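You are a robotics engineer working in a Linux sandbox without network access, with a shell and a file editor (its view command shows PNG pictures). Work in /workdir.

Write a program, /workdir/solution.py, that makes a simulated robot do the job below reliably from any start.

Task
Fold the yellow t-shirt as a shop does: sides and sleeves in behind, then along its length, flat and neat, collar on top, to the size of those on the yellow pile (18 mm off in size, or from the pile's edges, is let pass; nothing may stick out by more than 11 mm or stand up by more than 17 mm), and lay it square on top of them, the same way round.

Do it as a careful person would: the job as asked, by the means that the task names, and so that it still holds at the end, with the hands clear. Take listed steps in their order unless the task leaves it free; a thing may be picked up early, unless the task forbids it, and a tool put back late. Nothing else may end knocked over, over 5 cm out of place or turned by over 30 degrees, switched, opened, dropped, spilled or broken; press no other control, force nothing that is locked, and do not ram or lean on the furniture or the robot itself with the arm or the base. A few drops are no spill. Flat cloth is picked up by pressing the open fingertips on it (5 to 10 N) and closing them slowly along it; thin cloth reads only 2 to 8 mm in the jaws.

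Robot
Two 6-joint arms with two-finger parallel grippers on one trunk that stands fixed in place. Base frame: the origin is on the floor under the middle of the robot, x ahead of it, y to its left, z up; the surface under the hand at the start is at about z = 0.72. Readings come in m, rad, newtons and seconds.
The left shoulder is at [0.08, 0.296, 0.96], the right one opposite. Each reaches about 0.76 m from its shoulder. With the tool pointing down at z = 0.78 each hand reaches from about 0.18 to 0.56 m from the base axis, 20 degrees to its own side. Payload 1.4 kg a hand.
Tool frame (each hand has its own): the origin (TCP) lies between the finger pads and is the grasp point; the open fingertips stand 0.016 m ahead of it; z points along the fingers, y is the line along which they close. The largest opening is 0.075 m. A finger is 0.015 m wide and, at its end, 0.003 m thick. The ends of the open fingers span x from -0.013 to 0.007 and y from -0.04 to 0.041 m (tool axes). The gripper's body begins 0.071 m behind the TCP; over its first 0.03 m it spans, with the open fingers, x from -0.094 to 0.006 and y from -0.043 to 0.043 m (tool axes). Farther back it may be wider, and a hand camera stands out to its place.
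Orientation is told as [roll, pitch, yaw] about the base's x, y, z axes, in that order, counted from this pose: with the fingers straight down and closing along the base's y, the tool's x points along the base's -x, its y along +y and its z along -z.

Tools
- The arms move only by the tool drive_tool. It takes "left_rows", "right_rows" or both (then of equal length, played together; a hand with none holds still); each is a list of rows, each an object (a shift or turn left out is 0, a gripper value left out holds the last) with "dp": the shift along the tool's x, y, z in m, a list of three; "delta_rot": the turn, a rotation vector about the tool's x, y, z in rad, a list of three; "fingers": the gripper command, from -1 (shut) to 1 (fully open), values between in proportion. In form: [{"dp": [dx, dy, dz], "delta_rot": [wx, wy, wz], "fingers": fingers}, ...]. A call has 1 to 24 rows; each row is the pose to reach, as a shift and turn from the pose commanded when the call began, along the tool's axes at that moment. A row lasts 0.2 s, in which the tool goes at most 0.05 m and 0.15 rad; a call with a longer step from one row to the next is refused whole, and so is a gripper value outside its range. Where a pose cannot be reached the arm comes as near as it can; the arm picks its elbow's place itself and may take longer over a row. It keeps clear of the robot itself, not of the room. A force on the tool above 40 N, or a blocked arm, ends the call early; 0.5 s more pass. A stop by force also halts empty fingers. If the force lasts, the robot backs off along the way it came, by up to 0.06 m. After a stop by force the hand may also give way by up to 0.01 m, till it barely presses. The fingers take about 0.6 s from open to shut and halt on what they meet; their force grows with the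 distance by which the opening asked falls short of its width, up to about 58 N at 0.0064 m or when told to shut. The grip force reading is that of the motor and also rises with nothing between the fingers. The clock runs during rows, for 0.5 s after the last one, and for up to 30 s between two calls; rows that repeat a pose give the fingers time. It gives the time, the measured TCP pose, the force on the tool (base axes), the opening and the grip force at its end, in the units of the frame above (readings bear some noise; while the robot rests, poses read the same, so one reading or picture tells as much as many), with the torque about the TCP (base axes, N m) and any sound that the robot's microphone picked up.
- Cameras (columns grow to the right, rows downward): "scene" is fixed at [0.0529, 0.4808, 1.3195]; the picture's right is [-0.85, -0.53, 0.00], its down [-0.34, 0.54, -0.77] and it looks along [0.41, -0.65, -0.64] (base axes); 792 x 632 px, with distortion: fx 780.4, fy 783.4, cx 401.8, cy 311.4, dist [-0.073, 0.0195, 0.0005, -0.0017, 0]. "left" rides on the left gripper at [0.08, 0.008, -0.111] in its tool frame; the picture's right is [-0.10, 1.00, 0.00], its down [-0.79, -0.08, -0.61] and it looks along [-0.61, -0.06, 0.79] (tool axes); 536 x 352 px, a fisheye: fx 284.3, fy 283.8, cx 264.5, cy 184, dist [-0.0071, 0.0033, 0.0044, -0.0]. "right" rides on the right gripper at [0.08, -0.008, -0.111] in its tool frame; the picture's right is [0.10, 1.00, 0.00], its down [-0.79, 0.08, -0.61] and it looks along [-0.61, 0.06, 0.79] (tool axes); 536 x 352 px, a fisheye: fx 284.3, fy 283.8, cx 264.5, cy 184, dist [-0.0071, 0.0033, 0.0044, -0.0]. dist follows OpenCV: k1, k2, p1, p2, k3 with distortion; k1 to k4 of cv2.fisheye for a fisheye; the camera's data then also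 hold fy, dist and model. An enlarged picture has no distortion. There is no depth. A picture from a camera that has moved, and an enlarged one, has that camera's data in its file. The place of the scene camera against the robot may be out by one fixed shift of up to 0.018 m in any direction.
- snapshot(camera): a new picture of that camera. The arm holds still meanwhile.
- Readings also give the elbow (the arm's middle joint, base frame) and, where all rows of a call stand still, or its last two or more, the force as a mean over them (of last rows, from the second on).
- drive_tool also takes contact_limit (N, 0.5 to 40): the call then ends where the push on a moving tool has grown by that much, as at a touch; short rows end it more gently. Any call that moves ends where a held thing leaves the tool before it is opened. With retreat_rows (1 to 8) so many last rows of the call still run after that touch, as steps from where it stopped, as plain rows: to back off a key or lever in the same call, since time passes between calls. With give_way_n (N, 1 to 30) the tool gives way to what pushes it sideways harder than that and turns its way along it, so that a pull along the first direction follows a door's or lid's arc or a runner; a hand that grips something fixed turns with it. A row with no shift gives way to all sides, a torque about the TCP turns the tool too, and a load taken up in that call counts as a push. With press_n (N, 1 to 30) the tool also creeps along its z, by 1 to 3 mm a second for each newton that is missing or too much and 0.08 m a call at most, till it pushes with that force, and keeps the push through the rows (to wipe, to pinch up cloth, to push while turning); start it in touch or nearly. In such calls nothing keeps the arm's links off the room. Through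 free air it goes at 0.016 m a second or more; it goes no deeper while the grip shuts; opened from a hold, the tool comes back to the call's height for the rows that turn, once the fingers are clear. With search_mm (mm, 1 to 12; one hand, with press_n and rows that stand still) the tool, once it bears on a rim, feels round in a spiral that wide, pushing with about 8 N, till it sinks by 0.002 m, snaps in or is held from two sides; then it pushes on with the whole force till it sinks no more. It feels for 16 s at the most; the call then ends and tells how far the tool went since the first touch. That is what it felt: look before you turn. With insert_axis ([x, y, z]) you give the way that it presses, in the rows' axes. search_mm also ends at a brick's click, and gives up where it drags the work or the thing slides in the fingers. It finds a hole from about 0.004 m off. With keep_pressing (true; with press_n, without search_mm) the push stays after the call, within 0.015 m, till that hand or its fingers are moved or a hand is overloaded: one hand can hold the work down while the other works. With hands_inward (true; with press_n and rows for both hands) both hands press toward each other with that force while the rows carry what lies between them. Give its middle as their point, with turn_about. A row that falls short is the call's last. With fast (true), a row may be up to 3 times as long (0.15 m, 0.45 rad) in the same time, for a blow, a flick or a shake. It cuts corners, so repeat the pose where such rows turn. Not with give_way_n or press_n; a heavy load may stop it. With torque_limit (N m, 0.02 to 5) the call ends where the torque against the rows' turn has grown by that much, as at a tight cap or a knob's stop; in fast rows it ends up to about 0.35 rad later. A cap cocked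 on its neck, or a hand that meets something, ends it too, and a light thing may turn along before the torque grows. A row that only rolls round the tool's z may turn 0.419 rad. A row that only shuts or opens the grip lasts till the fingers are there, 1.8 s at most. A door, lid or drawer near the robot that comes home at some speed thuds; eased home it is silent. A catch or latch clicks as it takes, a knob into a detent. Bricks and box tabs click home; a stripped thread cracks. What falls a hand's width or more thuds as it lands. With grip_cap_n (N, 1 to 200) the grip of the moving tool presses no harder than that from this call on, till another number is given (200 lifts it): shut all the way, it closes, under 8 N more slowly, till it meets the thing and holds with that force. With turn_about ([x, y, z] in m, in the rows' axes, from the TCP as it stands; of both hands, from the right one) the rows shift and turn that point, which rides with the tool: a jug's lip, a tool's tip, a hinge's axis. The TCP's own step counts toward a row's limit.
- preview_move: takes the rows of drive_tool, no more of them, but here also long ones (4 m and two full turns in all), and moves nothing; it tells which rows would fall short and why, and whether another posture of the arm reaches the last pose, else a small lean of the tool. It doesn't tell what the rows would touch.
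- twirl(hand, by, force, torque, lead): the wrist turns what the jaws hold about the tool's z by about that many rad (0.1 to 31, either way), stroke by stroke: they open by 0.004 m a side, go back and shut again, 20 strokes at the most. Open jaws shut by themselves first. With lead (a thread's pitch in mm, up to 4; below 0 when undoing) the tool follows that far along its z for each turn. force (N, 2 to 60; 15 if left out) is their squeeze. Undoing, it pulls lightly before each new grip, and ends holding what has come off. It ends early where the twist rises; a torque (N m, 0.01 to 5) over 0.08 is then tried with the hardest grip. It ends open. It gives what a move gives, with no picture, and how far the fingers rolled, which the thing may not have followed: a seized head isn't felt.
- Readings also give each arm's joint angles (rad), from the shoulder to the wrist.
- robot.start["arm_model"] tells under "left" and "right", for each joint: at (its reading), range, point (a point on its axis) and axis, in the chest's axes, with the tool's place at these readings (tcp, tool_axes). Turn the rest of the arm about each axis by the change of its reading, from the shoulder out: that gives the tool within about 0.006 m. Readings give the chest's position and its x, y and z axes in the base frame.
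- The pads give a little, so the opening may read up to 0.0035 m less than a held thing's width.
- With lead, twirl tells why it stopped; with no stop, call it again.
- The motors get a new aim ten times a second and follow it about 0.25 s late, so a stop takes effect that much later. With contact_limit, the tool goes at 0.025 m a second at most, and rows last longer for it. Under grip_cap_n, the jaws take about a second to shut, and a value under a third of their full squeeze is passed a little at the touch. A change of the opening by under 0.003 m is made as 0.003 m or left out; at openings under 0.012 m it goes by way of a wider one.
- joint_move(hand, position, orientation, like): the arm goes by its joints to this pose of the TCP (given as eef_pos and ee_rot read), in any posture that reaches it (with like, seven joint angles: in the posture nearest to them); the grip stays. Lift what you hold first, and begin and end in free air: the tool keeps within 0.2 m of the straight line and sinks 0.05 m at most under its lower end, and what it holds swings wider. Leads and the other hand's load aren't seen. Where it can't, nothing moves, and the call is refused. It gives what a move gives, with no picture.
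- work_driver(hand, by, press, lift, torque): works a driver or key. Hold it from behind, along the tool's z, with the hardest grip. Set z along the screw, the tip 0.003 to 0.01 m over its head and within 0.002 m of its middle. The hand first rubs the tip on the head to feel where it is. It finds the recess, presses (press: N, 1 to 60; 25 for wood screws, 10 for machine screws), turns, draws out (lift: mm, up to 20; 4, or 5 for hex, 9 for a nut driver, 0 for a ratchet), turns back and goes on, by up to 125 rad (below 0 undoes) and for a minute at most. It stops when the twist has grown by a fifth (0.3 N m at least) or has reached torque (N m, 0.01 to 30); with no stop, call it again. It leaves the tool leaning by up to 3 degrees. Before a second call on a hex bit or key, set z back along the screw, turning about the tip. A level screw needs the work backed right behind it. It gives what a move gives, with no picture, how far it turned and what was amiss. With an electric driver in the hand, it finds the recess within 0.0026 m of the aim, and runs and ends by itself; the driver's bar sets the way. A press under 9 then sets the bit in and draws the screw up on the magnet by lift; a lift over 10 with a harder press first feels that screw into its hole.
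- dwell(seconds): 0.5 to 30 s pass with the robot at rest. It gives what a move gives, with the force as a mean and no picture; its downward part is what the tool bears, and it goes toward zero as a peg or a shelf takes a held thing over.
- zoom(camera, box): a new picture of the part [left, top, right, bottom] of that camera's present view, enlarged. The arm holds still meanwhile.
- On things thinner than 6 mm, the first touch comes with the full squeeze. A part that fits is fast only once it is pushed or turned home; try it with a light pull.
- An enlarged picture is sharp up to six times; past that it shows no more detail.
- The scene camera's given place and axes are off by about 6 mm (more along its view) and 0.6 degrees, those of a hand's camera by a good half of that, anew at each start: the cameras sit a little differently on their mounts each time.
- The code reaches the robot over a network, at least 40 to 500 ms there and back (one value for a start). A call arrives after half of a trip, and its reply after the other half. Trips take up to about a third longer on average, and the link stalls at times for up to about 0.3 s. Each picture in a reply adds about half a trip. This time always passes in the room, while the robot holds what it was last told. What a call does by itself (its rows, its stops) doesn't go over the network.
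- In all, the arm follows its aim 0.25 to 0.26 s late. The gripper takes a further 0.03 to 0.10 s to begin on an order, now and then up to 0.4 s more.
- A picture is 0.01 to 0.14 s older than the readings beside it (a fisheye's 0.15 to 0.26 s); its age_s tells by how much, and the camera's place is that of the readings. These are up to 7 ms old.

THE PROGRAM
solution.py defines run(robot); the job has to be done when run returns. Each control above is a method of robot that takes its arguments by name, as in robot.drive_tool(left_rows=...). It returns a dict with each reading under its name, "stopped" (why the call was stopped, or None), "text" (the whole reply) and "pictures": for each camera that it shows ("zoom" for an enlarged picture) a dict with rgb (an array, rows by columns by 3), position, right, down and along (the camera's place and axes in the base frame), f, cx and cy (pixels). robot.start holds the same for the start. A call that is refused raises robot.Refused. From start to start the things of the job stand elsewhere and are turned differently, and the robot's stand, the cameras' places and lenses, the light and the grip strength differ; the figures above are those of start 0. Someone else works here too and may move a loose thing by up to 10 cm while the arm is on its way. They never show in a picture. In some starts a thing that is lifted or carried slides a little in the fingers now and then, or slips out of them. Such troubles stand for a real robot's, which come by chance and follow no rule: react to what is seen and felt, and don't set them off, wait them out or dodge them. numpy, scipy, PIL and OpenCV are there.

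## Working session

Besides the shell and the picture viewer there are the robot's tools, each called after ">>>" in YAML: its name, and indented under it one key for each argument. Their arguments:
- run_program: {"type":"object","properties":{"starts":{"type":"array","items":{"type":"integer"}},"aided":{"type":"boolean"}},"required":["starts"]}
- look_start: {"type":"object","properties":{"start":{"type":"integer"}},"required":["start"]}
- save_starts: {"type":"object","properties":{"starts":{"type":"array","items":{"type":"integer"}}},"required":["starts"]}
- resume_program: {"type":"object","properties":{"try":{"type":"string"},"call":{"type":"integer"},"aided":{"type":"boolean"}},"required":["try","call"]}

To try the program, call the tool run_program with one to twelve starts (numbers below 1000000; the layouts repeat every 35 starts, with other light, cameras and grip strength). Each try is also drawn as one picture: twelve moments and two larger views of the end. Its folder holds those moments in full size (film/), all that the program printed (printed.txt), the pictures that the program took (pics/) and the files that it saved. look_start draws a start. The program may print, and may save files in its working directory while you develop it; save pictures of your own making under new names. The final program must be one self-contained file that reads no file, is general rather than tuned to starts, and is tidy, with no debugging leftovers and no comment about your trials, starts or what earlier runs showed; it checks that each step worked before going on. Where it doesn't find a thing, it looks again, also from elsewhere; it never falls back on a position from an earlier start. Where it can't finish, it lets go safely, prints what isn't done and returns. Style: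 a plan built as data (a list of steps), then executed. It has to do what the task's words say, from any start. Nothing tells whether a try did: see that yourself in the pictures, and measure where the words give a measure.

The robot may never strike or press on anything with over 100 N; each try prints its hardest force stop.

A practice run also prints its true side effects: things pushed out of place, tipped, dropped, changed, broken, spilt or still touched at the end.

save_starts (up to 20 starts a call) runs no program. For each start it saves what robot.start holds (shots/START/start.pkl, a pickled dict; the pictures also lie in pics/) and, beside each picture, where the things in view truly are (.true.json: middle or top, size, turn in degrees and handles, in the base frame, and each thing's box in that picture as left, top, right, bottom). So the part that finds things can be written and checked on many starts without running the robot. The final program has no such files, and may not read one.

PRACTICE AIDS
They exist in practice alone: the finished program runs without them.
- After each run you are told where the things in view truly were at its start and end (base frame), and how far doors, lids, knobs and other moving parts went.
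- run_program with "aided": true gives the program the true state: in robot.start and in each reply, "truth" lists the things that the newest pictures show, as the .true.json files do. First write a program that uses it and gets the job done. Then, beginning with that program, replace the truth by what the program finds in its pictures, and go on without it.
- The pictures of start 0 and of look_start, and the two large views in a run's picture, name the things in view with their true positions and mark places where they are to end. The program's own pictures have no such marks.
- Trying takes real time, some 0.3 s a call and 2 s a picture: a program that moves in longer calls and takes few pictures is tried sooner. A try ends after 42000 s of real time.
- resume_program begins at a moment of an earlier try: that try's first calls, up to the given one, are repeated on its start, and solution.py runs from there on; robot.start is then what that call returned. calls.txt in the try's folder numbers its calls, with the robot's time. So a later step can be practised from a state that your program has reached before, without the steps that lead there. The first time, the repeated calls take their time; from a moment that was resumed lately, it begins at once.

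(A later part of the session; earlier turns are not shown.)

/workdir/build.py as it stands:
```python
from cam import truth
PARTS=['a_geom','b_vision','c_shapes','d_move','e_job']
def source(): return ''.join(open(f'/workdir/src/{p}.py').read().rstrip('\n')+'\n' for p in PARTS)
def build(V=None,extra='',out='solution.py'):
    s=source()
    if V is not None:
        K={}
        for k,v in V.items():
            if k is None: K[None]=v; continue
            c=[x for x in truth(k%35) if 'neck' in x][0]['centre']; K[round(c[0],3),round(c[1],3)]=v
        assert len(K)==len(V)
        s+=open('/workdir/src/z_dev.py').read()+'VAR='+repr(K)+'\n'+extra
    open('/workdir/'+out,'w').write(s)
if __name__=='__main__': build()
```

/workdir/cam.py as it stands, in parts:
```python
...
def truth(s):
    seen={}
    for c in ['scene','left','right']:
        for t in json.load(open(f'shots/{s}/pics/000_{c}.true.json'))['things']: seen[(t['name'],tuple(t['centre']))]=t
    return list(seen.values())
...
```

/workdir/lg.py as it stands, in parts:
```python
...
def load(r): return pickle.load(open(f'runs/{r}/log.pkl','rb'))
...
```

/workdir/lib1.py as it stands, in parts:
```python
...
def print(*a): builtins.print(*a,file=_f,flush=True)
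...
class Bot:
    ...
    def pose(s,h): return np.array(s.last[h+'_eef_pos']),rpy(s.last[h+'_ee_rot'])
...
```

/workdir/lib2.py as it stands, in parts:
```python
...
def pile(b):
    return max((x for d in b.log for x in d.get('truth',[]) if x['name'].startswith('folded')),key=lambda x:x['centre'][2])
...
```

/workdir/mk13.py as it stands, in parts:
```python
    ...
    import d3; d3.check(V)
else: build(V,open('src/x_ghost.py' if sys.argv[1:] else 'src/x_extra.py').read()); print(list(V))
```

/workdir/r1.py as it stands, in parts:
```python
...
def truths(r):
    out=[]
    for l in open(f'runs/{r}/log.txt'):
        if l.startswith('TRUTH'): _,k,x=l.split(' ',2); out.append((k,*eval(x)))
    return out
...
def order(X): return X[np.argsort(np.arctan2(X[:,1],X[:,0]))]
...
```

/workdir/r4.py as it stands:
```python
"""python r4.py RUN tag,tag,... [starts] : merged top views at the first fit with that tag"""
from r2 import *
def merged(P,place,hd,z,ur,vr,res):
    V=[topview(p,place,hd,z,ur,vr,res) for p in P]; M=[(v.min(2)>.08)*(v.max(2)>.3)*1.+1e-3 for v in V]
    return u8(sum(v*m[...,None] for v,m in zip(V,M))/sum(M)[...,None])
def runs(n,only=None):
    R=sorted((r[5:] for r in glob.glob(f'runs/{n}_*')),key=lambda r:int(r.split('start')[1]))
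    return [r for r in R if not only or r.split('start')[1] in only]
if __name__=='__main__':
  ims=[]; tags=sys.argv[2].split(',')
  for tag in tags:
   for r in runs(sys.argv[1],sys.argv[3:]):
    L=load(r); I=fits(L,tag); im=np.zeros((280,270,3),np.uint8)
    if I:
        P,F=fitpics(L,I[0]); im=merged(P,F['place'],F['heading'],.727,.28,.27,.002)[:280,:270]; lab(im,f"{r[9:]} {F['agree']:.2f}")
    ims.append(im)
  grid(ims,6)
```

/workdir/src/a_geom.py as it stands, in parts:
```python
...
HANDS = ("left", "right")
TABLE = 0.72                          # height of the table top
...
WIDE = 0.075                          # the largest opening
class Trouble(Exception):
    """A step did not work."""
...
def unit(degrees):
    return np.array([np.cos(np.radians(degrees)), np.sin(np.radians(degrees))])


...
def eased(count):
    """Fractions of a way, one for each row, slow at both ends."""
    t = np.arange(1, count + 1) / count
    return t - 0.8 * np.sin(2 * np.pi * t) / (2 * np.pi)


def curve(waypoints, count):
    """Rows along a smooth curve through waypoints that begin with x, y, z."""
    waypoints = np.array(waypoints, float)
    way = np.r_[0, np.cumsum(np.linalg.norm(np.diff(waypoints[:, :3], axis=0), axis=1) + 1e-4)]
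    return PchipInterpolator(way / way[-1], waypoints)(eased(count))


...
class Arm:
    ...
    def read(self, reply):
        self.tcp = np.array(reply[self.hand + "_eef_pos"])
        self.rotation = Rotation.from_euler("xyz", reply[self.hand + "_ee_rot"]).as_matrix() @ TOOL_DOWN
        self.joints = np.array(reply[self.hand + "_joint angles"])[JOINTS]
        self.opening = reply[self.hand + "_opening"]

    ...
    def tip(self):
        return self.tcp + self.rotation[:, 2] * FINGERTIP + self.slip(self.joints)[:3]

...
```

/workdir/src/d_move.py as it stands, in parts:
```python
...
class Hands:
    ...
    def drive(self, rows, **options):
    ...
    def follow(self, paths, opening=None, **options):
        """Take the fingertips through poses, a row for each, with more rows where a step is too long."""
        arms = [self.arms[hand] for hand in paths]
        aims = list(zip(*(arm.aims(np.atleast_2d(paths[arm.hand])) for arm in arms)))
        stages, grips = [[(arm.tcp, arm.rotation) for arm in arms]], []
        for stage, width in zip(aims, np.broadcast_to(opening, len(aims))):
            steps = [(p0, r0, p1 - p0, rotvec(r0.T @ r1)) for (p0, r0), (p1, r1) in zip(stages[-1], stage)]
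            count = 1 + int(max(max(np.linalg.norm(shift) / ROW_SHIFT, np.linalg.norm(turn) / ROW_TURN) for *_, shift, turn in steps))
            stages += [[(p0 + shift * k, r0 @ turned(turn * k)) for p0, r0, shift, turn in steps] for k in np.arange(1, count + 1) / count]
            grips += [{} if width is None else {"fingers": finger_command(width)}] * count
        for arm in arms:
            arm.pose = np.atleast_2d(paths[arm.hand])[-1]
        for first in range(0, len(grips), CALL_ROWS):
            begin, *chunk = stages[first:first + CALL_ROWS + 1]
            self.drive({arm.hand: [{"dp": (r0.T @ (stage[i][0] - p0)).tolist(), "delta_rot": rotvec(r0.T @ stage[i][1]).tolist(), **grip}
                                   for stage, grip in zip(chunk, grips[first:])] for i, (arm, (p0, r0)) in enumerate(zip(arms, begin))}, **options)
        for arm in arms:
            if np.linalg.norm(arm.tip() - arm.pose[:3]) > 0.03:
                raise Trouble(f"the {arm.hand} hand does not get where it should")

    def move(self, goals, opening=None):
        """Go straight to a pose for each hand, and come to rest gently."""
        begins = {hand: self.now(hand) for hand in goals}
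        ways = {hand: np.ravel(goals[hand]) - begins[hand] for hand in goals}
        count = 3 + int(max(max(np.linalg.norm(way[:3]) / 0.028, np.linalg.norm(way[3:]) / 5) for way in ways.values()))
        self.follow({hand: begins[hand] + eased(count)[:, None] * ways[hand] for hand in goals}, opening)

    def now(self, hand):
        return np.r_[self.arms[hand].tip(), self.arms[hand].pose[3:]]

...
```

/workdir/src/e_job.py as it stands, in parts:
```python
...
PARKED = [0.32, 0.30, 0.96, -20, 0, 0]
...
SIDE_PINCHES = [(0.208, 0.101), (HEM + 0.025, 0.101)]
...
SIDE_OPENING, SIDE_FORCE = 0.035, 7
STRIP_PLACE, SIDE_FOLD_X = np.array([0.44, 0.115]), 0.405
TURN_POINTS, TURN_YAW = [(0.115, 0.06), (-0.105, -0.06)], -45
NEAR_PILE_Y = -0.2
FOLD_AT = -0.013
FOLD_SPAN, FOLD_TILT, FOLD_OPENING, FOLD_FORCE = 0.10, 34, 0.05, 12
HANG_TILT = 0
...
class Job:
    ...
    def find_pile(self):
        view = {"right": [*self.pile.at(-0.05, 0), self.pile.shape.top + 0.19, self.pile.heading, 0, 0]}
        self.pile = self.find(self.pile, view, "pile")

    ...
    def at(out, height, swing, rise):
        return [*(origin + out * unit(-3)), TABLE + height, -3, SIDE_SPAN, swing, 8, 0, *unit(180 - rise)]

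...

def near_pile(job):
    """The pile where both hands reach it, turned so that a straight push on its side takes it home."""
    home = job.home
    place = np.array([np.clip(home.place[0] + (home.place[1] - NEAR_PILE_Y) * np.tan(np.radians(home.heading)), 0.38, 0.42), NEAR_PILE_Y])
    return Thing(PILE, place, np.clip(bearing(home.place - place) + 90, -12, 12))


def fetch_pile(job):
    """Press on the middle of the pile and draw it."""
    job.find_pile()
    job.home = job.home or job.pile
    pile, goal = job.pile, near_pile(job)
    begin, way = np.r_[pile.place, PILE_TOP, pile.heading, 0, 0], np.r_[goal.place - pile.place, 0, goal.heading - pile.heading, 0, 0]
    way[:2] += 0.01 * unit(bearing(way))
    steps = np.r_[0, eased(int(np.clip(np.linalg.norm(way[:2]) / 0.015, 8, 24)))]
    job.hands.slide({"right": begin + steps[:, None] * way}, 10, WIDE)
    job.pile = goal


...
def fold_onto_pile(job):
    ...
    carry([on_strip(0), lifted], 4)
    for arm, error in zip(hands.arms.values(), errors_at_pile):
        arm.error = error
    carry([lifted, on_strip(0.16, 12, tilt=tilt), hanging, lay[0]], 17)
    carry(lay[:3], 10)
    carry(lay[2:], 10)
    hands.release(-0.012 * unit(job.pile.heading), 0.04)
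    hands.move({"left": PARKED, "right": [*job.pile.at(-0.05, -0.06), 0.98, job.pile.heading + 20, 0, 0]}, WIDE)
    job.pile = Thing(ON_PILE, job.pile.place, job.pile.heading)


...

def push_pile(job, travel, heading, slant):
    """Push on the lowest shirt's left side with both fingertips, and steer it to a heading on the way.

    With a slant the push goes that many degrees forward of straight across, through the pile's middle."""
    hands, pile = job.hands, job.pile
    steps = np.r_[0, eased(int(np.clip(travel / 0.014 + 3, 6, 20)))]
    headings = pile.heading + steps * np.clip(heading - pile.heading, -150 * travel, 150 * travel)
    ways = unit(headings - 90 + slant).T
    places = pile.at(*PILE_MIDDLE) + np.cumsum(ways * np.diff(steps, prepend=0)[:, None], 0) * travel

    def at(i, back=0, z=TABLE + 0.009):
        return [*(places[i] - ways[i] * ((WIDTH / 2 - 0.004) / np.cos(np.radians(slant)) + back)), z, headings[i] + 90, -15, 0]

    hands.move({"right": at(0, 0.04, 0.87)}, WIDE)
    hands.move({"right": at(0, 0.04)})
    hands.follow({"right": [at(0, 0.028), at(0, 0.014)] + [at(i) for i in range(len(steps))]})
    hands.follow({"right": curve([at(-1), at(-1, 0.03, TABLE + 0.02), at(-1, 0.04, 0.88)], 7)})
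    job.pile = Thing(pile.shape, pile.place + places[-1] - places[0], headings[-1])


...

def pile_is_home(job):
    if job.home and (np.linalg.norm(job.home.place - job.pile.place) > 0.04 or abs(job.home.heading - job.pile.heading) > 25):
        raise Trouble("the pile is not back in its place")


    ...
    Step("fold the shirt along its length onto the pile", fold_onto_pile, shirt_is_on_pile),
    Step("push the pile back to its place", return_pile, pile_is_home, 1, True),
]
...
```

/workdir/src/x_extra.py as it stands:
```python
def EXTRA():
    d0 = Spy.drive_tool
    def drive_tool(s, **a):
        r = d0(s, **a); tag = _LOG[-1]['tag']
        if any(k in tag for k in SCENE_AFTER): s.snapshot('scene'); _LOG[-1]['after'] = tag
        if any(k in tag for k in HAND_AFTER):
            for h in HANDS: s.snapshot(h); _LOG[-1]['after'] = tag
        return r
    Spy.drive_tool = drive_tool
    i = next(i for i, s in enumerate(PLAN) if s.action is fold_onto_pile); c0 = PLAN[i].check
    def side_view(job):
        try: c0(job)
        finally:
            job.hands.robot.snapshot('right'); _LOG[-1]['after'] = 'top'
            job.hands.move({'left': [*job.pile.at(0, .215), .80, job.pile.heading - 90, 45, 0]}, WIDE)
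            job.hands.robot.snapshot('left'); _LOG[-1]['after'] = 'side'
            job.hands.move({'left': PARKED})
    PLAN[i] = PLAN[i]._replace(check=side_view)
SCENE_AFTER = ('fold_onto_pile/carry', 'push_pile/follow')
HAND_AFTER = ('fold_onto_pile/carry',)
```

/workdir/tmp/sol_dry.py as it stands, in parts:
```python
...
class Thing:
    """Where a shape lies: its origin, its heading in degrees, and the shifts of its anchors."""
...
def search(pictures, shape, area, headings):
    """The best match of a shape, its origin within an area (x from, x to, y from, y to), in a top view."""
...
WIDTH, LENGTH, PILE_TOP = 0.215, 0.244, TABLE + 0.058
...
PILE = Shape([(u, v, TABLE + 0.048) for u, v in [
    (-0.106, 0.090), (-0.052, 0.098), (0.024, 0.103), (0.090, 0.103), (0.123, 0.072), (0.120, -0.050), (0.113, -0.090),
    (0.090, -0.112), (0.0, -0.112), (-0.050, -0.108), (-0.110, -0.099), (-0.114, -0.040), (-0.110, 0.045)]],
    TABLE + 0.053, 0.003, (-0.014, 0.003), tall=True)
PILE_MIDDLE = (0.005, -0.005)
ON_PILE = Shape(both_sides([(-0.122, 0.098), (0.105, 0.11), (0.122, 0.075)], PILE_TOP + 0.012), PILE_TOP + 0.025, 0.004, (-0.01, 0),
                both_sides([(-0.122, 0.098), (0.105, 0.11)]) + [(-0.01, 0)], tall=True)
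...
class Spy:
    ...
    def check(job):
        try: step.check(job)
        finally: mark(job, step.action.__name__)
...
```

View /workdir/v/m.jpg

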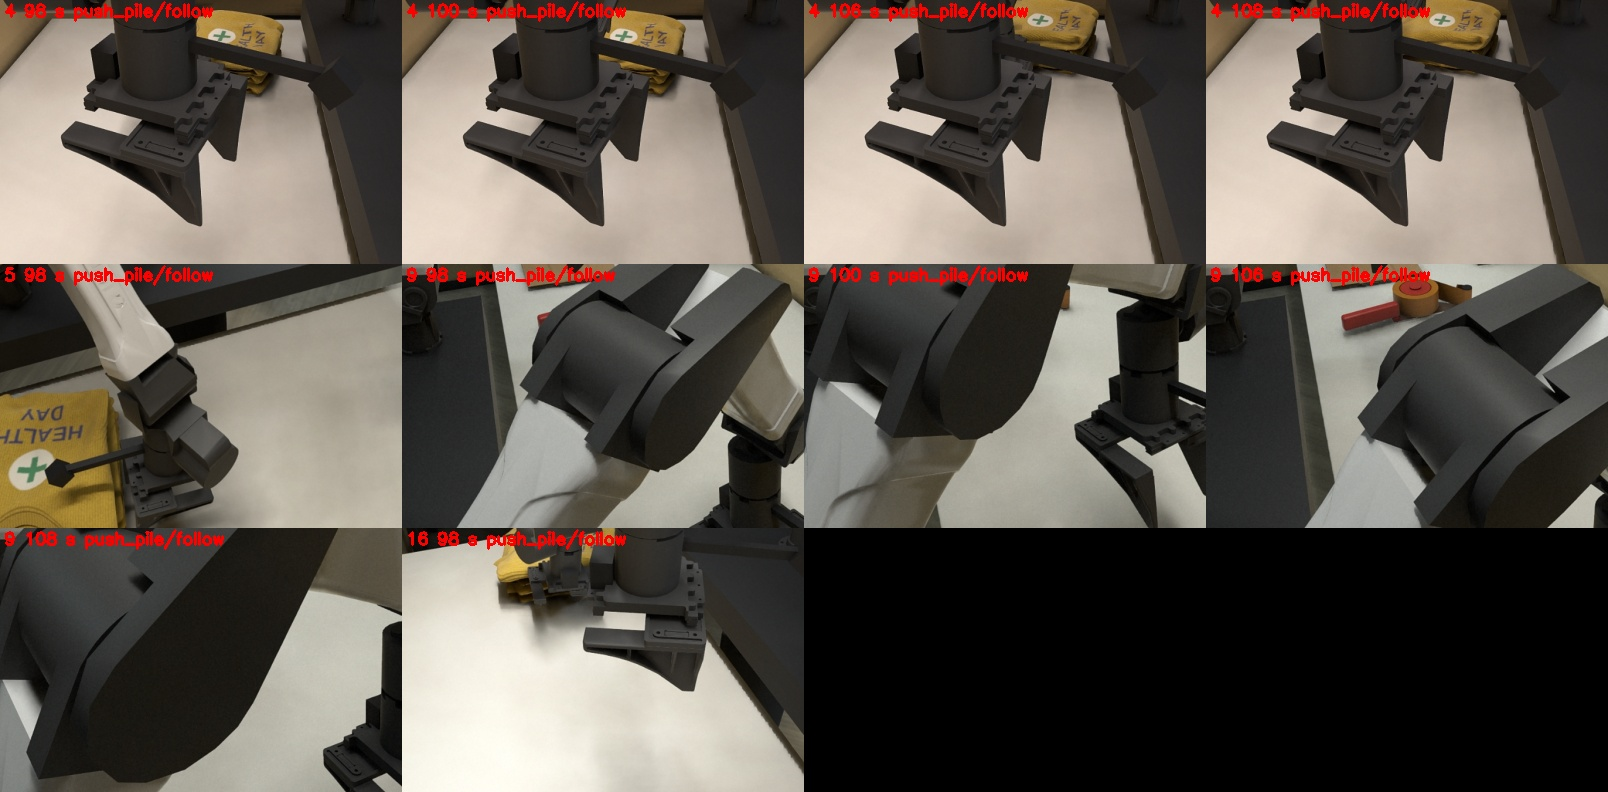

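```bash
cd /workdir && for s in 9 16 30; do grep -B4 -A1 "was stopped" runs/019_start$s/log.txt | cut -c1-260|head -8; echo; done; python - <<'EOF'
from r4 import *
for r in runs('027'):
    out=[]
    for k,t,pl in truths(r):
        if t and pl and k in('fold_onto_pile','return_pile'):
            o,h=np.array(pl[-1][0][:2]),pl[-1][1]; out.append(np.r_[order(loc(t['corners'],o,h))[:,:2].ravel(),t['top_z']]*1e3)
    if len(out)==2: print(r[9:],(out[1]-out[0]).round())
for r in runs('027'):
    L=load(r); print(r[9:],[ (d['tag'].split('/')[0][:10],round(d['clock'])) for i,d in enumerate(L) if 'mark' in d and 0],end=' ')
    import re
    T=[(l.split()[1].split('/')[0],int(re.search(r'real=(\d+)',l).group(1))) for l in open(f'runs/{r}/log.txt') if 'real=' in l]
    D={}
    for (a,t),(b,u) in zip(T,T[1:]): D[b]=D.get(b,0)+u-t
    print({k[:11]:v for k,v in D.items() if v>40})
EOF
python r13.py 019 2>&1 | grep -v "move/follow" | head -70
```

```text
72 fold_onto_pile/take/pinch 2 t=102.3 real=2386 stopped in row 1 (right hand): the held thing left the tool; the commanded pose is now the measured one
      l [0.4225 0.1537 0.7269] off [  5.7 -15.5  -6.1] F [-0.1, 3.5, 5.0] 0.0302
      r [0.4138 0.0637 0.7274] off [ 0.1 14.5 -5.6] F [0.9, -1.3, 4.5] 0.029
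    >> stopped in row 1 (right hand): the held thing left the tool; the commanded pose is now the measured one
TROUBLE a move was stopped: stopped in row 1 (right hand): the held thing left the tool; the commanded pose is now the measured one
73 let_go/release/follow 5 t=104.4 real=2443 

93 return_pile/push_pile/move/follow 8 t=145.1 real=4250 
      r [ 0.4141 -0.0271  0.7328] off [ 1.6 -0.   1.8] F [-3.7, -3.0, 0.9] 0.0747
94 return_pile/push_pile/follow 16 t=148.2 real=4281 stopped in row 13 (right hand): the force on the tool passed its limit at 40 N (the readings are from after the stop); the commanded pose is now the measured one
      r [ 0.4209 -0.081   0.7241] off [ 40.5 122.9  -6.9] F [-3.3, -0.5, 7.5] 0.0744
TROUBLE a move was stopped: stopped in row 13 (right hand): the force on the tool passed its limit at 40 N (the readings are from after the stop); the commanded pose is now the measured one
96 let_go/release/follow 7 t=150.4 real=4348 

72 fold_onto_pile/take/pinch 2 t=114.2 real=2707 stopped in row 1 (right hand): the held thing left the tool; the commanded pose is now the measured one
      l [0.4159 0.1541 0.7291] off [  4.5 -15.9  -3.9] F [-0.8, 3.4, 4.4] 0.0288
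      r [0.4129 0.0612 0.7278] off [ 2.  11.1 -5.2] F [0.8, -1.6, 3.4] 0.0285
    >> stopped in row 1 (right hand): the held thing left the tool; the commanded pose is now the measured one
TROUBLE a move was stopped: stopped in row 1 (right hand): the held thing left the tool; the commanded pose is now the measured one
73 let_go/release/follow 5 t=116.8 real=2874 

3 [-0.  1.  0. -0. -3. -1. -0.  1.  0.]
4 [ -1.  -0.  -2.  -1.   1. -24.   0.   1.   0.]
7 [ 0.  0. -1.  0. -0. -0. -0.  0.  0.]
8 [-1.  1. -2.  0. -2. -1. -0.  0.  0.]
9 [-0.  1.  0.  1.  0.  0. -0.  0.  0.]
13 [ 0. -1.  0. -0. -0. -0. -1. -0. -1.]
26 [ 2. -1.  2.  1. -1.  2. -1. -2.  0.]
29 [-2.  0. -1. -3. -0. -6.  0.  1.  0.]
30 [ -1.   1.  -0.   0.   3. -10.   0.   1.   0.]
34 [-1.  1. -1.  0. -1. -0.  7.  8.  0.]
3 [] {'turn_shirt': 379, 'fold_sides': 968, 'turn_strip': 349, 'fetch_pile': 124, 'fold_onto_p': 1566, 'return_pile': 581}
4 [] {'turn_shirt': 334, 'fold_sides': 734, 'turn_strip': 454, 'fetch_pile': 95, 'fold_onto_p': 1469, 'return_pile': 539}
5 [] {'turn_shirt': 326, 'fold_sides': 1075, 'turn_strip': 440, 'fetch_pile': 115, 'fold_onto_p': 1532, 'side_view': 42, 'return_pile': 120, 'let_go': 53}
7 [] {'turn_shirt': 354, 'fold_sides': 705, 'turn_strip': 468, 'fetch_pile': 70, 'fold_onto_p': 1450, 'return_pile': 202}
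8 [] {'turn_shirt': 339, 'fold_sides': 759, 'turn_strip': 391, 'fetch_pile': 89, 'fold_onto_p': 1439, 'side_view': 42, 'return_pile': 448}
9 [] {'turn_shirt': 338, 'fold_sides': 691, 'turn_strip': 415, 'fetch_pile': 87, 'fold_onto_p': 1347, 'return_pile': 353}
13 [] {'turn_shirt': 367, 'fold_sides': 703, 'turn_strip': 479, 'fetch_pile': 107, 'fold_onto_p': 1510, 'return_pile': 415}
16 [] {'turn_shirt': 308, 'fold_sides': 752, 'turn_strip': 463, 'fetch_pile': 80, 'fold_onto_p': 1532, 'return_pile': 231, 'let_go': 87}
26 [] {'turn_shirt': 392, 'fold_sides': 1136, 'turn_strip': 600, 'fetch_pile': 131, 'fold_onto_p': 1600, 'return_pile': 165}
29 [] {'turn_shirt': 348, 'fold_sides': 760, 'turn_strip': 399, 'fetch_pile': 89, 'fold_onto_p': 1837, 'let_go': 144, 'return_pile': 331}
30 [] {'turn_shirt': 355, 'fold_sides': 947, 'turn_strip': 351, 'fetch_pile': 108, 'fold_onto_p': 1523, 'return_pile': 440}
34 [] {'turn_shirt': 346, 'fold_sides': 1038, 'turn_strip': 326, 'fetch_pile': 88, 'fold_onto_p': 1533, 'side_view': 43, 'return_pile': 173}
3 home [0.479, -0.544] 0.0
    fit ON_PILE [-10.   8.] 8.8 true [ 437. -183.] 3.0 stack [[6.0, -3.0], [-12.0, -6.0]]
     94 _pile/follow tip in pile [-17. 105.   8.] aim yaw 4 F [-1.7, 1.5, -1.0] h -2.0
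    fit ON_PILE [-7.  4.] 6.7 true [ 454. -309.] -2.0 stack [[7.0, -4.0], [-9.0, -3.0]]
     102 _pile/follow tip in pile [-16. 101.  12.] aim yaw 4 F [0.8, 2.8, 1.4] h -1.0
    fit ON_PILE [-10.   2.] 6.8 true [ 467. -436.] -1.0 stack [[7.0, -5.0], [-10.0, -5.0]]
     110 _pile/follow tip in pile [-21.  99.  14.] aim yaw 3 F [-5.6, 4.3, 7.6] h -3.0
    fit ON_PILE [-11.   0.] 5.6 true [ 479. -546.] -3.0 stack [[5.0, -5.0], [-10.0, -4.0]]
4 home [0.313, -0.4] -2.0
    fit ON_PILE [15.  7.] 4.6 true [ 380. -187.] -19.0 stack [[6.0, -8.0], [-28.0, -3.0]]
     96 _pile/follow tip in pile [  8. 104.   8.] aim yaw 4 F [5.2, 3.5, -2.2] h -33.0
    fit ON_PILE [22. -1.] 4.5 true [ 336. -295.] -33.0 stack [[5.0, -5.0], [-26.0, -8.0]]
     104 _pile/follow tip in pile [ 11. 115.   8.] aim yaw 5 F [1.3, 2.6, -0.8] h -14.0
    fit ON_PILE [12.  4.] 3.2 true [ 299. -412.] -14.0 stack [[5.0, -7.0], [-29.0, 1.0]]
5 home [0.333, -0.389] 12.0
    fit ON_PILE [-12. -18.] 3.1 true [ 392. -190.] -18.0 stack [[7.0, -7.0], [-4.0, -0.0]]
     95 _pile/follow tip in pile [-21.  90.   7.] aim yaw 5 F [2.1, 3.3, -0.7] h -24.0
    fit ON_PILE [ -8. -19.] 2.7 true [ 362. -287.] -24.0 stack [[7.0, -7.0], [-3.0, -3.0]]
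     103 _pile/follow tip in pile [-23. 103.   8.] aim yaw 5 F [1.3, 2.6, -2.0] h -8.0
    fit ON_PILE [-2. -5.] 2.7 true [ 342. -396.] -8.0 stack [[5.0, -2.0], [-5.0, 3.0]]
7 home [0.408, -0.293] -8.0
    fit ON_PILE [-10. -10.] 0.8 true [ 411. -191.] -7.0 stack [[5.0, -2.0], [-8.0, 2.0]]
     94 _pile/follow tip in pile [-22. 106.   7.] aim yaw 6 F [3.3, 3.4, -2.6] h -9.0
    fit ON_PILE [ -9. -10.] 0.1 true [ 403. -288.] -9.0 stack [[5.0, -2.0], [-9.0, 4.0]]
8 home [0.358, -0.363] 2.0
    fit ON_PILE [-5.  2.] 0.7 true [ 319. -172.] -16.0 stack [[-16.0, -5.0], [-48.0, 4.0]]
     94 _pile/follow tip in pile [-13. 111.   8.] aim yaw 6 F [1.5, 2.1, -0.2] h -6.0
    fit ON_PILE [-6.  1.] -0.4 true [ 307. -253.] -6.0 stack [[-18.0, -1.0], [-48.0, 4.0]]
     102 _pile/follow tip in pile [-16. 103.   9.] aim yaw 6 F [1.4, 1.8, -1.2] h 8.0
    fit ON_PILE [-10.  -8.] 0.5 true [ 317. -354.] 8.0 stack [[-19.0, -2.0], [-52.0, -5.0]]
9 home [0.517, -0.38] -2.0
    fit ON_PILE [-13. -15.] -1.4 true [ 368. -201.] 18.0 stack [[-12.0, -5.0], [-37.0, -7.0]]
     108 _pile/follow tip in pile [-17. 101.   9.] aim yaw 4 F [-0.4, 0.4, -0.3] h 31.0
    fit ON_PILE [-13. -13.] -0.9 true [ 411. -298.] 31.0 stack [[-11.0, -4.0], [-33.0, -3.0]]
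     116 _pile/follow tip in pile [-16.  93.  12.] aim yaw 3 F [-2.5, 1.8, 3.0] h 17.0
    fit ON_PILE [-60. -19.] 0.8 true [ 460. -399.] 17.0 stack [[-13.0, -4.0], [-37.0, -5.0]]
13 home [0.348, -0.504] 13.0
    fit ON_PILE [-2. -2.] -2.3 true [ 339. -185.] -10.0 stack [[-7.0, -2.0], [-68.0, 4.0]]
     94 _pile/follow tip in pile [-10. 103.   8.] aim yaw 4 F [0.5, 1.7, -0.7] h 3.0
    fit ON_PILE [ -5. -14.] -2.6 true [ 336. -317.] 3.0 stack [[-6.0, -2.0], [-70.0, -5.0]]
     102 _pile/follow tip in pile [ -8. 104.   8.] aim yaw 5 F [1.2, 3.3, -1.2] h -1.0
    fit ON_PILE [-5. -5.] -3.3 true [ 336. -414.] -1.0 stack [[-3.0, -2.0], [-65.0, -3.0]]
     110 _pile/follow tip in pile [-3. 96. 10.] aim yaw 4 F [1.3, 3.1, 2.5] h 9.0
    fit ON_PILE [ -9. -17.] -2.3 true [ 334. -505.] 9.0 stack [[-5.0, -2.0], [-69.0, -7.0]]
16 home [0.36, -0.302] 15.0
    fit ON_PILE [24. 26.] 2.6 true [ 365. -200.] -10.0 stack [[6.0, -3.0], [-5.0, 5.0]]
     94 _pile/follow tip in pile [ 34. 132.   4.] aim yaw 18 F [-3.3, -0.5, 7.5] h -10.0
26 home [0.489, -0.337] 2.0
    fit ON_PILE [-23. -17.] 1.6 true [ 457. -174.] 8.0 stack [[5.0, -5.0], [-8.0, -8.0]]
     94 _pile/follow tip in pile [-26.  95.   8.] aim yaw 4 F [4.4, 2.9, -2.1] h -1.0
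    fit ON_PILE [-18. -18.] 1.5 true [ 472. -335.] -1.0 stack [[9.0, -3.0], [-4.0, -2.0]]
29 home [0.46, -0.391] 1.0
    fit ON_PILE [8. 0.] -2.6 true [ 432. -181.] 4.0 stack [[6.0, -2.0], [-7.0, -5.0]]
     94 _pile/follow tip in pile [ 12. 112.   7.] aim yaw 6 F [1.7, 1.6, -0.8] h -1.0
    fit ON_PILE [12. -8.] -4.4 true [ 423. -297.] -1.0 stack [[9.0, -2.0], [-4.0, -2.0]]
     102 _pile/follow tip in pile [ -1. 104.  12.] aim yaw 6 F [3.8, 1.8, -0.9] h 2.0
    fit ON_PILE [ 7. -3.] 0.5 true [ 428. -390.] 2.0 stack [[6.0, -2.0], [-8.0, -4.0]]
30 home [0.4, -0.447] -17.0
    fit ON_PILE [10. -3.] 3.1 true [ 423. -193.] -8.0 stack [[6.0, -3.0], [-6.0, 3.0]]
     108 _pile/follow tip in pile [  1. 110.   8.] aim yaw 4 F [1.2, 0.7, -0.9] h -14.0
    fit ON_PILE [13.  0.] 2.6 true [ 406. -334.] -14.0 stack [[7.0, -6.0], [-7.0, 4.0]]
     116 _pile/follow tip in pile [  7. 108.   8.] aim yaw 4 F [2.2, 1.7, -1.4] h -19.0
    fit ON_PILE [16. -7.] 2.0 true [ 382. -437.] -19.0 stack [[6.0, -6.0], [-6.0, -0.0]]
34 home [0.319, -0.336] -8.0
    fit ON_PILE [-8.  5.] 1.1 true [ 383. -187.] -21.0 stack [[7.0, -7.0], [-20.0, -2.0]]
     95 _pile/follow tip in pile [-16. 101.   7.] aim yaw 5 F [3.0, 3.2, -1.7] h -31.0
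    fit ON_PILE [-8. -0.] 1.3 true [ 360. -236.] -31.0 stack [[5.0, -5.0], [-18.0, -7.0]]
     103 _pile/follow tip in pile [-19. 108.   8.] aim yaw 5 F [1.9, 3.1, -0.9] h -15.0
    fit ON_PILE [-11.   5.] -0.1 true [ 329. -335.] -15.0 stack [[6.0, -7.0], [-21.0, 2.0]]
```

```bash
cd /workdir && python - <<'EOF'
from r4 import *
for r in runs('027'):
    L=load(r); print(r[9:],[(d['tag'].split('/')[0][:9]+d['tag'][-2:],[round((d[h+'_tip'][2]-.72)*1e3) for h in HANDS if h+'_tip' in d]) for d in L if d['tag'].endswith('/press') or d['tag'].endswith('pinch/pinch')])
for r in runs('027'):
    L=load(r); print(r[9:],[(d['tag'][-5:],[((d[h+'_tip']-d[h+'_aim'][:3])*1e3).round().astype(int).tolist() for h in HANDS],[d[h+'_force'][2] for h in HANDS]) for d in L if d['tag'].startswith('fold_onto') and (d['tag'].endswith('/press') or d['tag'].endswith('pinch/pinch'))])
EOF
for n in 021 023; do python r13.py $n 2>&1 | grep -v "move/follow" | head -36; done
```

```text
3 [('turn_shirss', [3, 5]), ('fold_sidess', [0, 1]), ('fold_sidech', [0, 1]), ('turn_striss', [6, 6]), ('fetch_pilss', [57]), ('fold_ontoss', [3, 15]), ('fold_ontoch', [3, 15])]
4 [('turn_shirss', [1, 3]), ('fold_sidess', [2, 2]), ('fold_sidech', [1, 2]), ('turn_striss', [6, 7]), ('fetch_pilss', [57]), ('fold_ontoss', [6, 9]), ('fold_ontoch', [6, 8])]
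5 [('turn_shirss', [0, 2]), ('fold_sidess', [3, 2]), ('fold_sidech', [3, 2]), ('turn_striss', [8, 7]), ('fetch_pilss', [57]), ('fold_ontoss', [14, 9]), ('fold_ontoch', [13, 9])]
7 [('turn_shirss', [6, 3]), ('fold_sidess', [3, 3]), ('fold_sidech', [3, 3]), ('turn_striss', [7, 7]), ('fetch_pilss', [55]), ('fold_ontoss', [9, 8]), ('fold_ontoch', [9, 8])]
8 [('turn_shirss', [5, 3]), ('fold_sidess', [3, 4]), ('fold_sidech', [3, 3]), ('turn_striss', [7, 5]), ('fetch_pilss', [56]), ('fold_ontoss', [8, 6]), ('fold_ontoch', [8, 6])]
9 [('turn_shirss', [6, 2]), ('fold_sidess', [1, 4]), ('fold_sidech', [0, 4]), ('turn_striss', [5, 4]), ('fetch_pilss', [56]), ('fold_ontoss', [5, 5]), ('fold_ontoch', [5, 4])]
13 [('turn_shirss', [7, 1]), ('fold_sidess', [3, 1]), ('fold_sidech', [3, 1]), ('turn_striss', [7, 4]), ('fetch_pilss', [55]), ('fold_ontoss', [7, 5]), ('fold_ontoch', [7, 4])]
16 [('turn_shirss', [1, 1]), ('fold_sidess', [4, 5]), ('fold_sidech', [4, 5]), ('turn_striss', [7, 3]), ('fetch_pilss', [57]), ('fold_ontoss', [11, 1]), ('fold_ontoch', [11, -1])]
26 [('turn_shirss', [3, 4]), ('fold_sidess', [2, 1]), ('fold_sidech', [2, 1]), ('turn_striss', [6, 8]), ('fetch_pilss', [57]), ('fold_ontoss', [8, 15]), ('fold_ontoch', [8, 15])]
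29 [('turn_shirss', [1, 3]), ('fold_sidess', [1, 4]), ('fold_sidech', [1, 4]), ('turn_striss', [7, 5]), ('fetch_pilss', [56]), ('fold_ontoss', [5, 8]), ('fold_ontoch', [5, 7]), ('fold_ontoss', [7, 5]), ('fold_ontoch', [6, 2])]
30 [('turn_shirss', [5, 1]), ('fold_sidess', [2, 2]), ('fold_sidech', [2, 2]), ('turn_striss', [6, 7]), ('fetch_pilss', [57]), ('fold_ontoss', [7, 6]), ('fold_ontoch', [7, 5])]
34 [('turn_shirss', [2, 4]), ('fold_sidess', [2, 4]), ('fold_sidech', [1, 4]), ('turn_striss', [7, 5]), ('fetch_pilss', [57]), ('fold_ontoss', [1, 5]), ('fold_ontoch', [0, 5])]
3 [('press', [[0, -4, -10], [2, 1, 2]], [13.9, 13.4]), ('pinch', [[4, -9, -10], [4, 3, 2]], [13.2, 14.3])]
4 [('press', [[-1, -2, -7], [3, 6, -4]], [14.7, 12.2]), ('pinch', [[3, -6, -7], [6, 11, -5]], [14.3, 14.7])]
5 [('press', [[1, -6, 1], [3, 8, -4]], [11.8, 12.1]), ('pinch', [[6, -8, 0], [10, 12, -4]], [13.8, 13.4])]
7 [('press', [[-1, -3, -4], [4, 8, -5]], [14.3, 10.8]), ('pinch', [[2, -8, -4], [6, 15, -5]], [14.1, 13.7])]
8 [('press', [[0, -3, -5], [2, 4, -7]], [13.4, 13.8]), ('pinch', [[3, -8, -5], [4, 9, -7]], [14.0, 14.0])]
9 [('press', [[0, -3, -8], [1, 6, -8]], [13.8, 13.3]), ('pinch', [[6, -7, -8], [4, 11, -9]], [13.2, 14.7])]
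13 [('press', [[0, -2, -6], [2, 7, -8]], [13.4, 11.8]), ('pinch', [[4, -7, -6], [8, 14, -9]], [14.2, 14.5])]
16 [('press', [[2, -7, -2], [2, 6, -12]], [11.4, 7.7]), ('pinch', [[6, -12, -2], [6, 16, -14]], [15.1, 14.3])]
26 [('press', [[1, -5, -5], [4, 10, 2]], [13.2, 11.4]), ('pinch', [[4, -10, -5], [8, 17, 2]], [14.6, 13.6])]
29 [('press', [[1, -6, -8], [5, 0, -5]], [12.8, 11.5]), ('pinch', [[4, -12, -8], [6, 0, -6]], [15.4, 14.4]), ('press', [[0, -6, -6], [4, 0, -8]], [13.4, 7.2]), ('pinch', [[3, -12, -7], [5, -1, -11]], [13.5, 13.7])]
30 [('press', [[1, -5, -6], [0, 7, -7]], [13.4, 11.4]), ('pinch', [[4, -10, -6], [1, 15, -8]], [14.4, 13.2])]
34 [('press', [[0, -5, -12], [-1, 2, -8]], [13.4, 11.8]), ('pinch', [[3, -10, -13], [1, 6, -8]], [13.2, 13.9])]
3 home [0.479, -0.544] 0.0
4 home [0.313, -0.4] -2.0
5 home [0.333, -0.389] 12.0
7 home [0.408, -0.293] -8.0
8 home [0.358, -0.363] 2.0
9 home [0.517, -0.38] -2.0
13 home [0.348, -0.504] 13.0
16 home [0.36, -0.302] 15.0
26 home [0.489, -0.337] 2.0
29 home [0.46, -0.391] 1.0
30 home [0.4, -0.447] -17.0
34 home [0.319, -0.336] -8.0
3 home [0.479, -0.544] 0.0
    fit ON_PILE [-34.  -4.] -3.1 true [ 410. -249.] 8.0 stack [[6.0, -5.0], [-7.0, -8.0]]
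4 home [0.313, -0.4] -2.0
    fit ON_PILE [-22. -18.] 3.4 true [ 394. -236.] -3.0 stack [[7.0, -3.0], [-3.0, -1.0]]
5 home [0.333, -0.389] 12.0
    fit ON_PILE [-40.  -3.] -2.4 true [ 399. -219.] -1.0 stack [[8.0, -3.0], [-3.0, -2.0]]
7 home [0.408, -0.293] -8.0
    fit ON_PILE [-18.  -3.] -5.8 true [ 404. -224.] 2.0 stack [[7.0, -2.0], [-6.0, -5.0]]
8 home [0.358, -0.363] 2.0
    fit ON_PILE [ -5. -15.] 8.2 true [ 389. -258.] -5.0 stack [[6.0, -3.0], [-2.0, 1.0]]
9 home [0.517, -0.38] -2.0
    fit ON_PILE [ -1. -27.] 1.7 true [ 416. -253.] 8.0 stack [[5.0, -6.0], [-7.0, -9.0]]
13 home [0.348, -0.504] 13.0
    fit ON_PILE [  2. -16.] -1.5 true [ 382. -236.] -2.0 stack [[8.0, -3.0], [-3.0, -1.0]]
16 home [0.36, -0.302] 15.0
26 home [0.489, -0.337] 2.0
29 home [0.46, -0.391] 1.0
    fit ON_PILE [  7. -10.] 10.0 true [ 406. -274.] 5.0 stack [[6.0, -4.0], [-7.0, -7.0]]
30 home [0.4, -0.447] -17.0
    fit ON_PILE [-8. -2.] -5.8 true [ 395. -255.] -2.0 stack [[8.0, -3.0], [-3.0, -1.0]]
34 home [0.319, -0.336] -8.0
```

```bash
cd /workdir && python - <<'EOF'
s=open('src/e_job.py').read()
def cut(a,b,new=''):
    global s
    i=s.index(a); j=s.index(b,i); s=s[:i]+new+s[j:]
cut('def near_pile','def fetch_pile','''def way_home(pile, home):
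    """How side pushes take the pile home in two arcs: rows of x, y and heading, and how poor that way is."""
    length = max((home.place - pile.place) @ unit((pile.heading + home.heading) / 2 + PUSH_ANGLE), 0)
    steps, rates = np.linspace(0, length, 41), np.mgrid[-1:1:13j, -1:1:13j].reshape(2, -1).T
    headings = pile.heading + STEER * rates @ [np.minimum(steps, length / 2), np.maximum(steps - length / 2, 0)]
    places = pile.place + np.cumsum(np.diff(steps, prepend=0)[:, None] * np.dstack(unit(headings + PUSH_ANGLE)), 1)
    costs = ((places[:, -1] - home.place) ** 2).sum(1) / 0.01 ** 2 + ((headings[:, -1] - home.heading) / 10) ** 2 + (rates ** 2).sum(1) / 2
    best = costs.argmin()
    return np.column_stack([places[best], headings[best]]), costs[best]


def near_pile(job):
    """The pile where both hands reach it, set so that it is easy to push home."""
    choices = [Thing(PILE, [x, NEAR_PILE_Y], heading) for x in (0.375, 0.39, 0.405, 0.42) for heading in range(-15, 16, 3)]
    return min(choices, key=lambda pile: way_home(pile, job.home)[1] + (pile.heading / 12) ** 2 + ((pile.place[0] - 0.39) / 0.03) ** 2)


''')
cut('def push_pile','def pile_is_home','''def push_pile(job, way):
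    """Push on the lowest shirt's left side with both fingertips, which steer the pile along a way."""
    hands = job.hands

    def beside(x, y, heading, gap=0, z=TABLE + PUSH_HEIGHT + 0.002 * job.attempt):
        return [*([x, y] - (WIDTH / 2 + gap) * unit(heading + PUSH_ANGLE)), z, heading + PUSH_ANGLE + 180, -15, 0]

    hands.move({"right": beside(*way[0], 0.04, 0.87)}, WIDE)
    hands.move({"right": beside(*way[0], 0.04)})
    way = curve(np.insert(way, 2, 0, 1), int(np.linalg.norm(way[-1, :2] - way[0, :2]) / 0.012) + 4)[:, [0, 1, 3]]
    job.pile = Thing(job.pile.shape, way[-1, :2], way[-1, 2])
    try:
        hands.follow({"right": [beside(*way[0], gap) for gap in (0.034, 0.022, 0.01)] + [beside(*stage) for stage in way]})
    finally:
        here = hands.now("right")
        hands.follow({"right": curve([here + np.r_[back * unit(here[3]), up, 0, 0, 0] for back, up in ((0, 0), (0.03, 0.01), (0.04, 0.14))], 7)})


def return_pile(job):
    """Push the pile home by stages, looking after each."""
    if job.home is None:
        return
    job.hands.move({"left": PARKED})
    if job.attempt:
        job.find_pile()
    for _ in range(4):
        way, _ = way_home(job.pile, job.home)
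        length = np.linalg.norm(way[-1, :2] - way[0, :2])
        if length < 0.02:
            break
        push_pile(job, way[:21] if length > 0.17 else way)
        job.find_pile()


''')
s=s.replace('NEAR_PILE_Y = -0.2\n','''NEAR_PILE_Y = -0.21
PUSH_ANGLE, PUSH_HEIGHT, STEER = -85.5, 0.013, 140
''').replace('[0.44, 0.115]','[0.44, 0.125]').replace('FOLD_AT = -0.013','FOLD_AT = -0.01').replace('pile_is_home, 1, True','pile_is_home, 3, True')
cut('LAY = ','STAGES','LAY = [(0.129, 0.29, 45), (0.124, 0.235, 42), (-0.006, 0.125, 33), (-0.076, 0.055, 26), (-0.104, 0.024, 24), (-0.116, 0.016, 24)]\n')
s=s.replace("    job.pile = Thing(ON_PILE, job.pile.place, job.pile.heading)","    job.pile = Thing(ON_PILE, job.pile.at(*PILE_MIDDLE), job.pile.heading)")
open('src/e_job.py','w').write(s)
s=open('src/d_move.py').read()
cut('        for arm in arms:\n            if np.linalg.norm(arm.tip()','    def move','''        for arm in arms:
            lag = arm.rotation.T @ (arm.tip() - arm.pose[:3])
            if np.linalg.norm(lag) > 0.03:
                self.drive({arm.hand: [{"dp": (lag * k).tolist()} for k in eased(int(np.linalg.norm(lag) / 0.025) + 1)]})
                raise Trouble(f"the {arm.hand} hand does not get where it should")

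''')
open('src/d_move.py','w').write(s)
s=open('src/x_extra.py').read()
s=s.replace("HAND_AFTER = ('fold_onto_pile/carry',)","HAND_AFTER = ()").replace("SCENE_AFTER = ('fold_onto_pile/carry', 'push_pile/follow')","SCENE_AFTER = ('fold_onto_pile/carry', 'fold_onto_pile/pinch/pinch')")
open('src/x_extra.py','w').write(s)
EOF
cat > mk14.py <<'EOF'
from build import *
import sys
S=[5,3,4,26,7,13,16,30,9,29,34,8]; V={}
N=[(.208,.100),(-.2185,.106)]; Z=[(.208,.104),(-.2185,.108)]
for i,s in enumerate(S):
    span,tilt=[(.11,31),(.125,27),(.14,23)][(i+i//3)%3]
    V[s]=dict(FOLD_SPAN=span,FOLD_TILT=tilt,HANG_TILT=[20,30][i//3%2],SIDE_PINCHES=[N,Z][i//6])
if sys.argv[1:]==['dry']:
    import d3; d3.check(V)
else: build(V,open('src/x_ghost.py' if sys.argv[1:] else 'src/x_extra.py').read()); print(list(V))
EOF
python mk14.py dry | grep -v -E "turn_shirt|side_is_in"; python - <<'EOF'
import sys; sys.path.insert(0,'/workdir')
from build import *; exec(source()); import types
from cam import truth
for s in range(35):
    p=max((t for t in truth(s) if t['name'].startswith('folded')),key=lambda t:t['centre'][2],default={'centre':[.514,-.383,.77],'yaw':-90})
    j=types.SimpleNamespace(home=Thing(PILE,p['centre'][:2],p['yaw']+90)); n=near_pile(j); w,c=way_home(n,j.home)
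    print(s,j.home.place,j.home.heading,'near',n.place[0],n.heading,'mid',w[20,2].round(),'miss',((w[-1,:2]-j.home.place)*1e3).round(),(w[-1,2]-j.home.heading).round())
EOF
```

```text
5 5 clock 155 cpu 4.2 []
3 3 clock 179 cpu 4.6 []
     ORI right fetch_pile/slide/move/follow/<genexpr>/_aims 17 [ 0.43 -0.55  0.96  2.    0.    0.  ]
     ORI right return_pile/find_pile/find/move/follow/<genexpr>/_aims 12 [ 0.43 -0.55  0.99  2.95  0.    0.  ]
4 4 clock 155 cpu 2.8 []
26 26 clock 137 cpu 2.6 []
     ORI right fold_onto_pile/carry/carry/follow/<genexpr>/_aims 11 [  0.57  -0.24   1.07 105.    57.    45.  ]
     ORI right fold_onto_pile/carry/carry/follow/<genexpr>/_aims 20 [  0.44  -0.28   0.9  105.    57.    33.  ]
     ORI right fold_onto_pile/carry/carry/follow/<genexpr>/_aims 20 [  0.43  -0.28   0.9  105.    56.36  32.66]
     ORI right fold_onto_pile/release/follow/<genexpr>/_aims 12 [  0.32  -0.31   0.86 105.    30.84  24.  ]
     ORI right fold_onto_pile/move/follow/<genexpr>/_aims 11 [  0.32  -0.31   0.86 104.25  30.51  23.74]
7 7 clock 135 cpu 2.7 []
13 13 clock 160 cpu 3.4 []
16 16 clock 135 cpu 3.7 []
30 30 clock 156 cpu 3.3 []
9 9 clock 162 cpu 4.4 []
     ORI right return_pile/find_pile/find/move/follow/<genexpr>/_aims 9 [ 0.4  -0.55  0.99  9.63  0.    0.  ]
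29 29 clock 162 cpu 3.6 []
     ORI right fold_onto_pile/carry/carry/follow/<genexpr>/_aims 10 [ 0.39 -0.27  0.9  90.   61.   33.  ]
     ORI right fold_onto_pile/carry/carry/follow/<genexpr>/_aims 10 [ 0.39 -0.27  0.9  90.   60.36 32.66]
     ORI right return_pile/find_pile/find/move/follow/<genexpr>/_aims 9 [ 0.4  -0.55  0.99  9.63  0.    0.  ]
34 34 clock 136 cpu 3.5 []
8 8 clock 138 cpu 3.1 []
0 [ 0.345 -0.345] -3.0 near 0.375 -12.0 mid -18.0 miss [6. 1.] -7.0
1 [ 0.438 -0.461] -5.0 near 0.405 3.0 mid 6.0 miss [-0.  1.] 2.0
2 [ 0.418 -0.409] -5.0 near 0.405 0.0 mid 0.0 miss [-2.  0.] 0.0
3 [ 0.475 -0.548] 2.0 near 0.405 3.0 mid 11.0 miss [-1.  1.] 1.0
4 [ 0.31  -0.403] 0.0 near 0.375 -15.0 mid -29.0 miss [7. 6.] -15.0
5 [ 0.328 -0.399] 14.0 near 0.375 -15.0 mid -21.0 miss [8. 8.] -23.0
6 [ 0.469 -0.378] 5.0 near 0.42 6.0 mid 14.0 miss [-4.  0.] 3.0
7 [ 0.405 -0.291] -6.0 near 0.405 -3.0 mid -4.0 miss [1. 0.] 1.0
8 [ 0.352 -0.369] 3.0 near 0.375 -9.0 mid -15.0 miss [6. 2.] -8.0
9 [ 0.514 -0.383] 0.0 near 0.42 15.0 mid 28.0 miss [-11.   4.] 15.0
10 [ 0.416 -0.48 ] -1.0 near 0.39 0.0 mid 3.0 miss [3. 0.] 1.0
11 [ 0.359 -0.447] -1.0 near 0.375 -6.0 mid -12.0 miss [1. 1.] -2.0
12 [ 0.442 -0.472] 9.0 near 0.39 3.0 mid 6.0 miss [-2. -0.] 0.0
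13 [ 0.343 -0.514] 14.0 near 0.375 -12.0 mid -15.0 miss [8. 7.] -9.0
14 [ 0.336 -0.34 ] -2.0 near 0.375 -15.0 mid -21.0 miss [10.  1.] -10.0
15 [ 0.333 -0.498] -2.0 near 0.375 -6.0 mid -19.0 miss [1. 4.] -4.0
16 [ 0.355 -0.312] 16.0 near 0.375 -9.0 mid -9.0 miss [15.  4.] -18.0
17 [ 0.325 -0.448] -4.0 near 0.375 -9.0 mid -23.0 miss [2. 4.] -5.0
18 [ 0.326 -0.405] -4.0 near 0.375 -12.0 mid -24.0 miss [4. 3.] -8.0
19 [ 0.347 -0.449] 14.0 near 0.375 -12.0 mid -15.0 miss [6. 6.] -12.0
20 [ 0.366 -0.451] 2.0 near 0.375 -3.0 mid -11.0 miss [1. 2.] -2.0
21 [ 0.433 -0.379] 3.0 near 0.405 3.0 mid 5.0 miss [-1. -0.] 2.0
22 [ 0.315 -0.384] -10.0 near 0.375 -15.0 mid -28.0 miss [6. 2.] -7.0
23 [ 0.354 -0.401] 11.0 near 0.375 -9.0 mid -13.0 miss [7. 4.] -11.0
24 [ 0.357 -0.349] -14.0 near 0.375 -6.0 mid -13.0 miss [1. 0.] -0.0
25 [ 0.365 -0.403] 8.0 near 0.375 -6.0 mid -10.0 miss [3. 2.] -7.0
26 [ 0.483 -0.343] 4.0 near 0.42 15.0 mid 22.0 miss [-8. -0.] 9.0
27 [ 0.383 -0.418] -3.0 near 0.39 -3.0 mid -8.0 miss [1. 0.] -2.0
28 [ 0.314 -0.41 ] -6.0 near 0.375 -15.0 mid -27.0 miss [5. 3.] -7.0
29 [ 0.514 -0.383] 0.0 near 0.42 15.0 mid 28.0 miss [-11.   4.] 15.0
30 [ 0.396 -0.445] -16.0 near 0.39 0.0 mid 0.0 miss [-2.  2.] 2.0
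31 [ 0.37  -0.311] -5.0 near 0.375 -3.0 mid -7.0 miss [3. 0.] -2.0
32 [ 0.321 -0.368] -7.0 near 0.375 -15.0 mid -26.0 miss [7. 2.] -10.0
33 [ 0.353 -0.329] 3.0 near 0.375 -9.0 mid -15.0 miss [9. 1.] -9.0
34 [ 0.316 -0.333] -6.0 near 0.375 -15.0 mid -24.0 miss [22. -0.] -15.0
```

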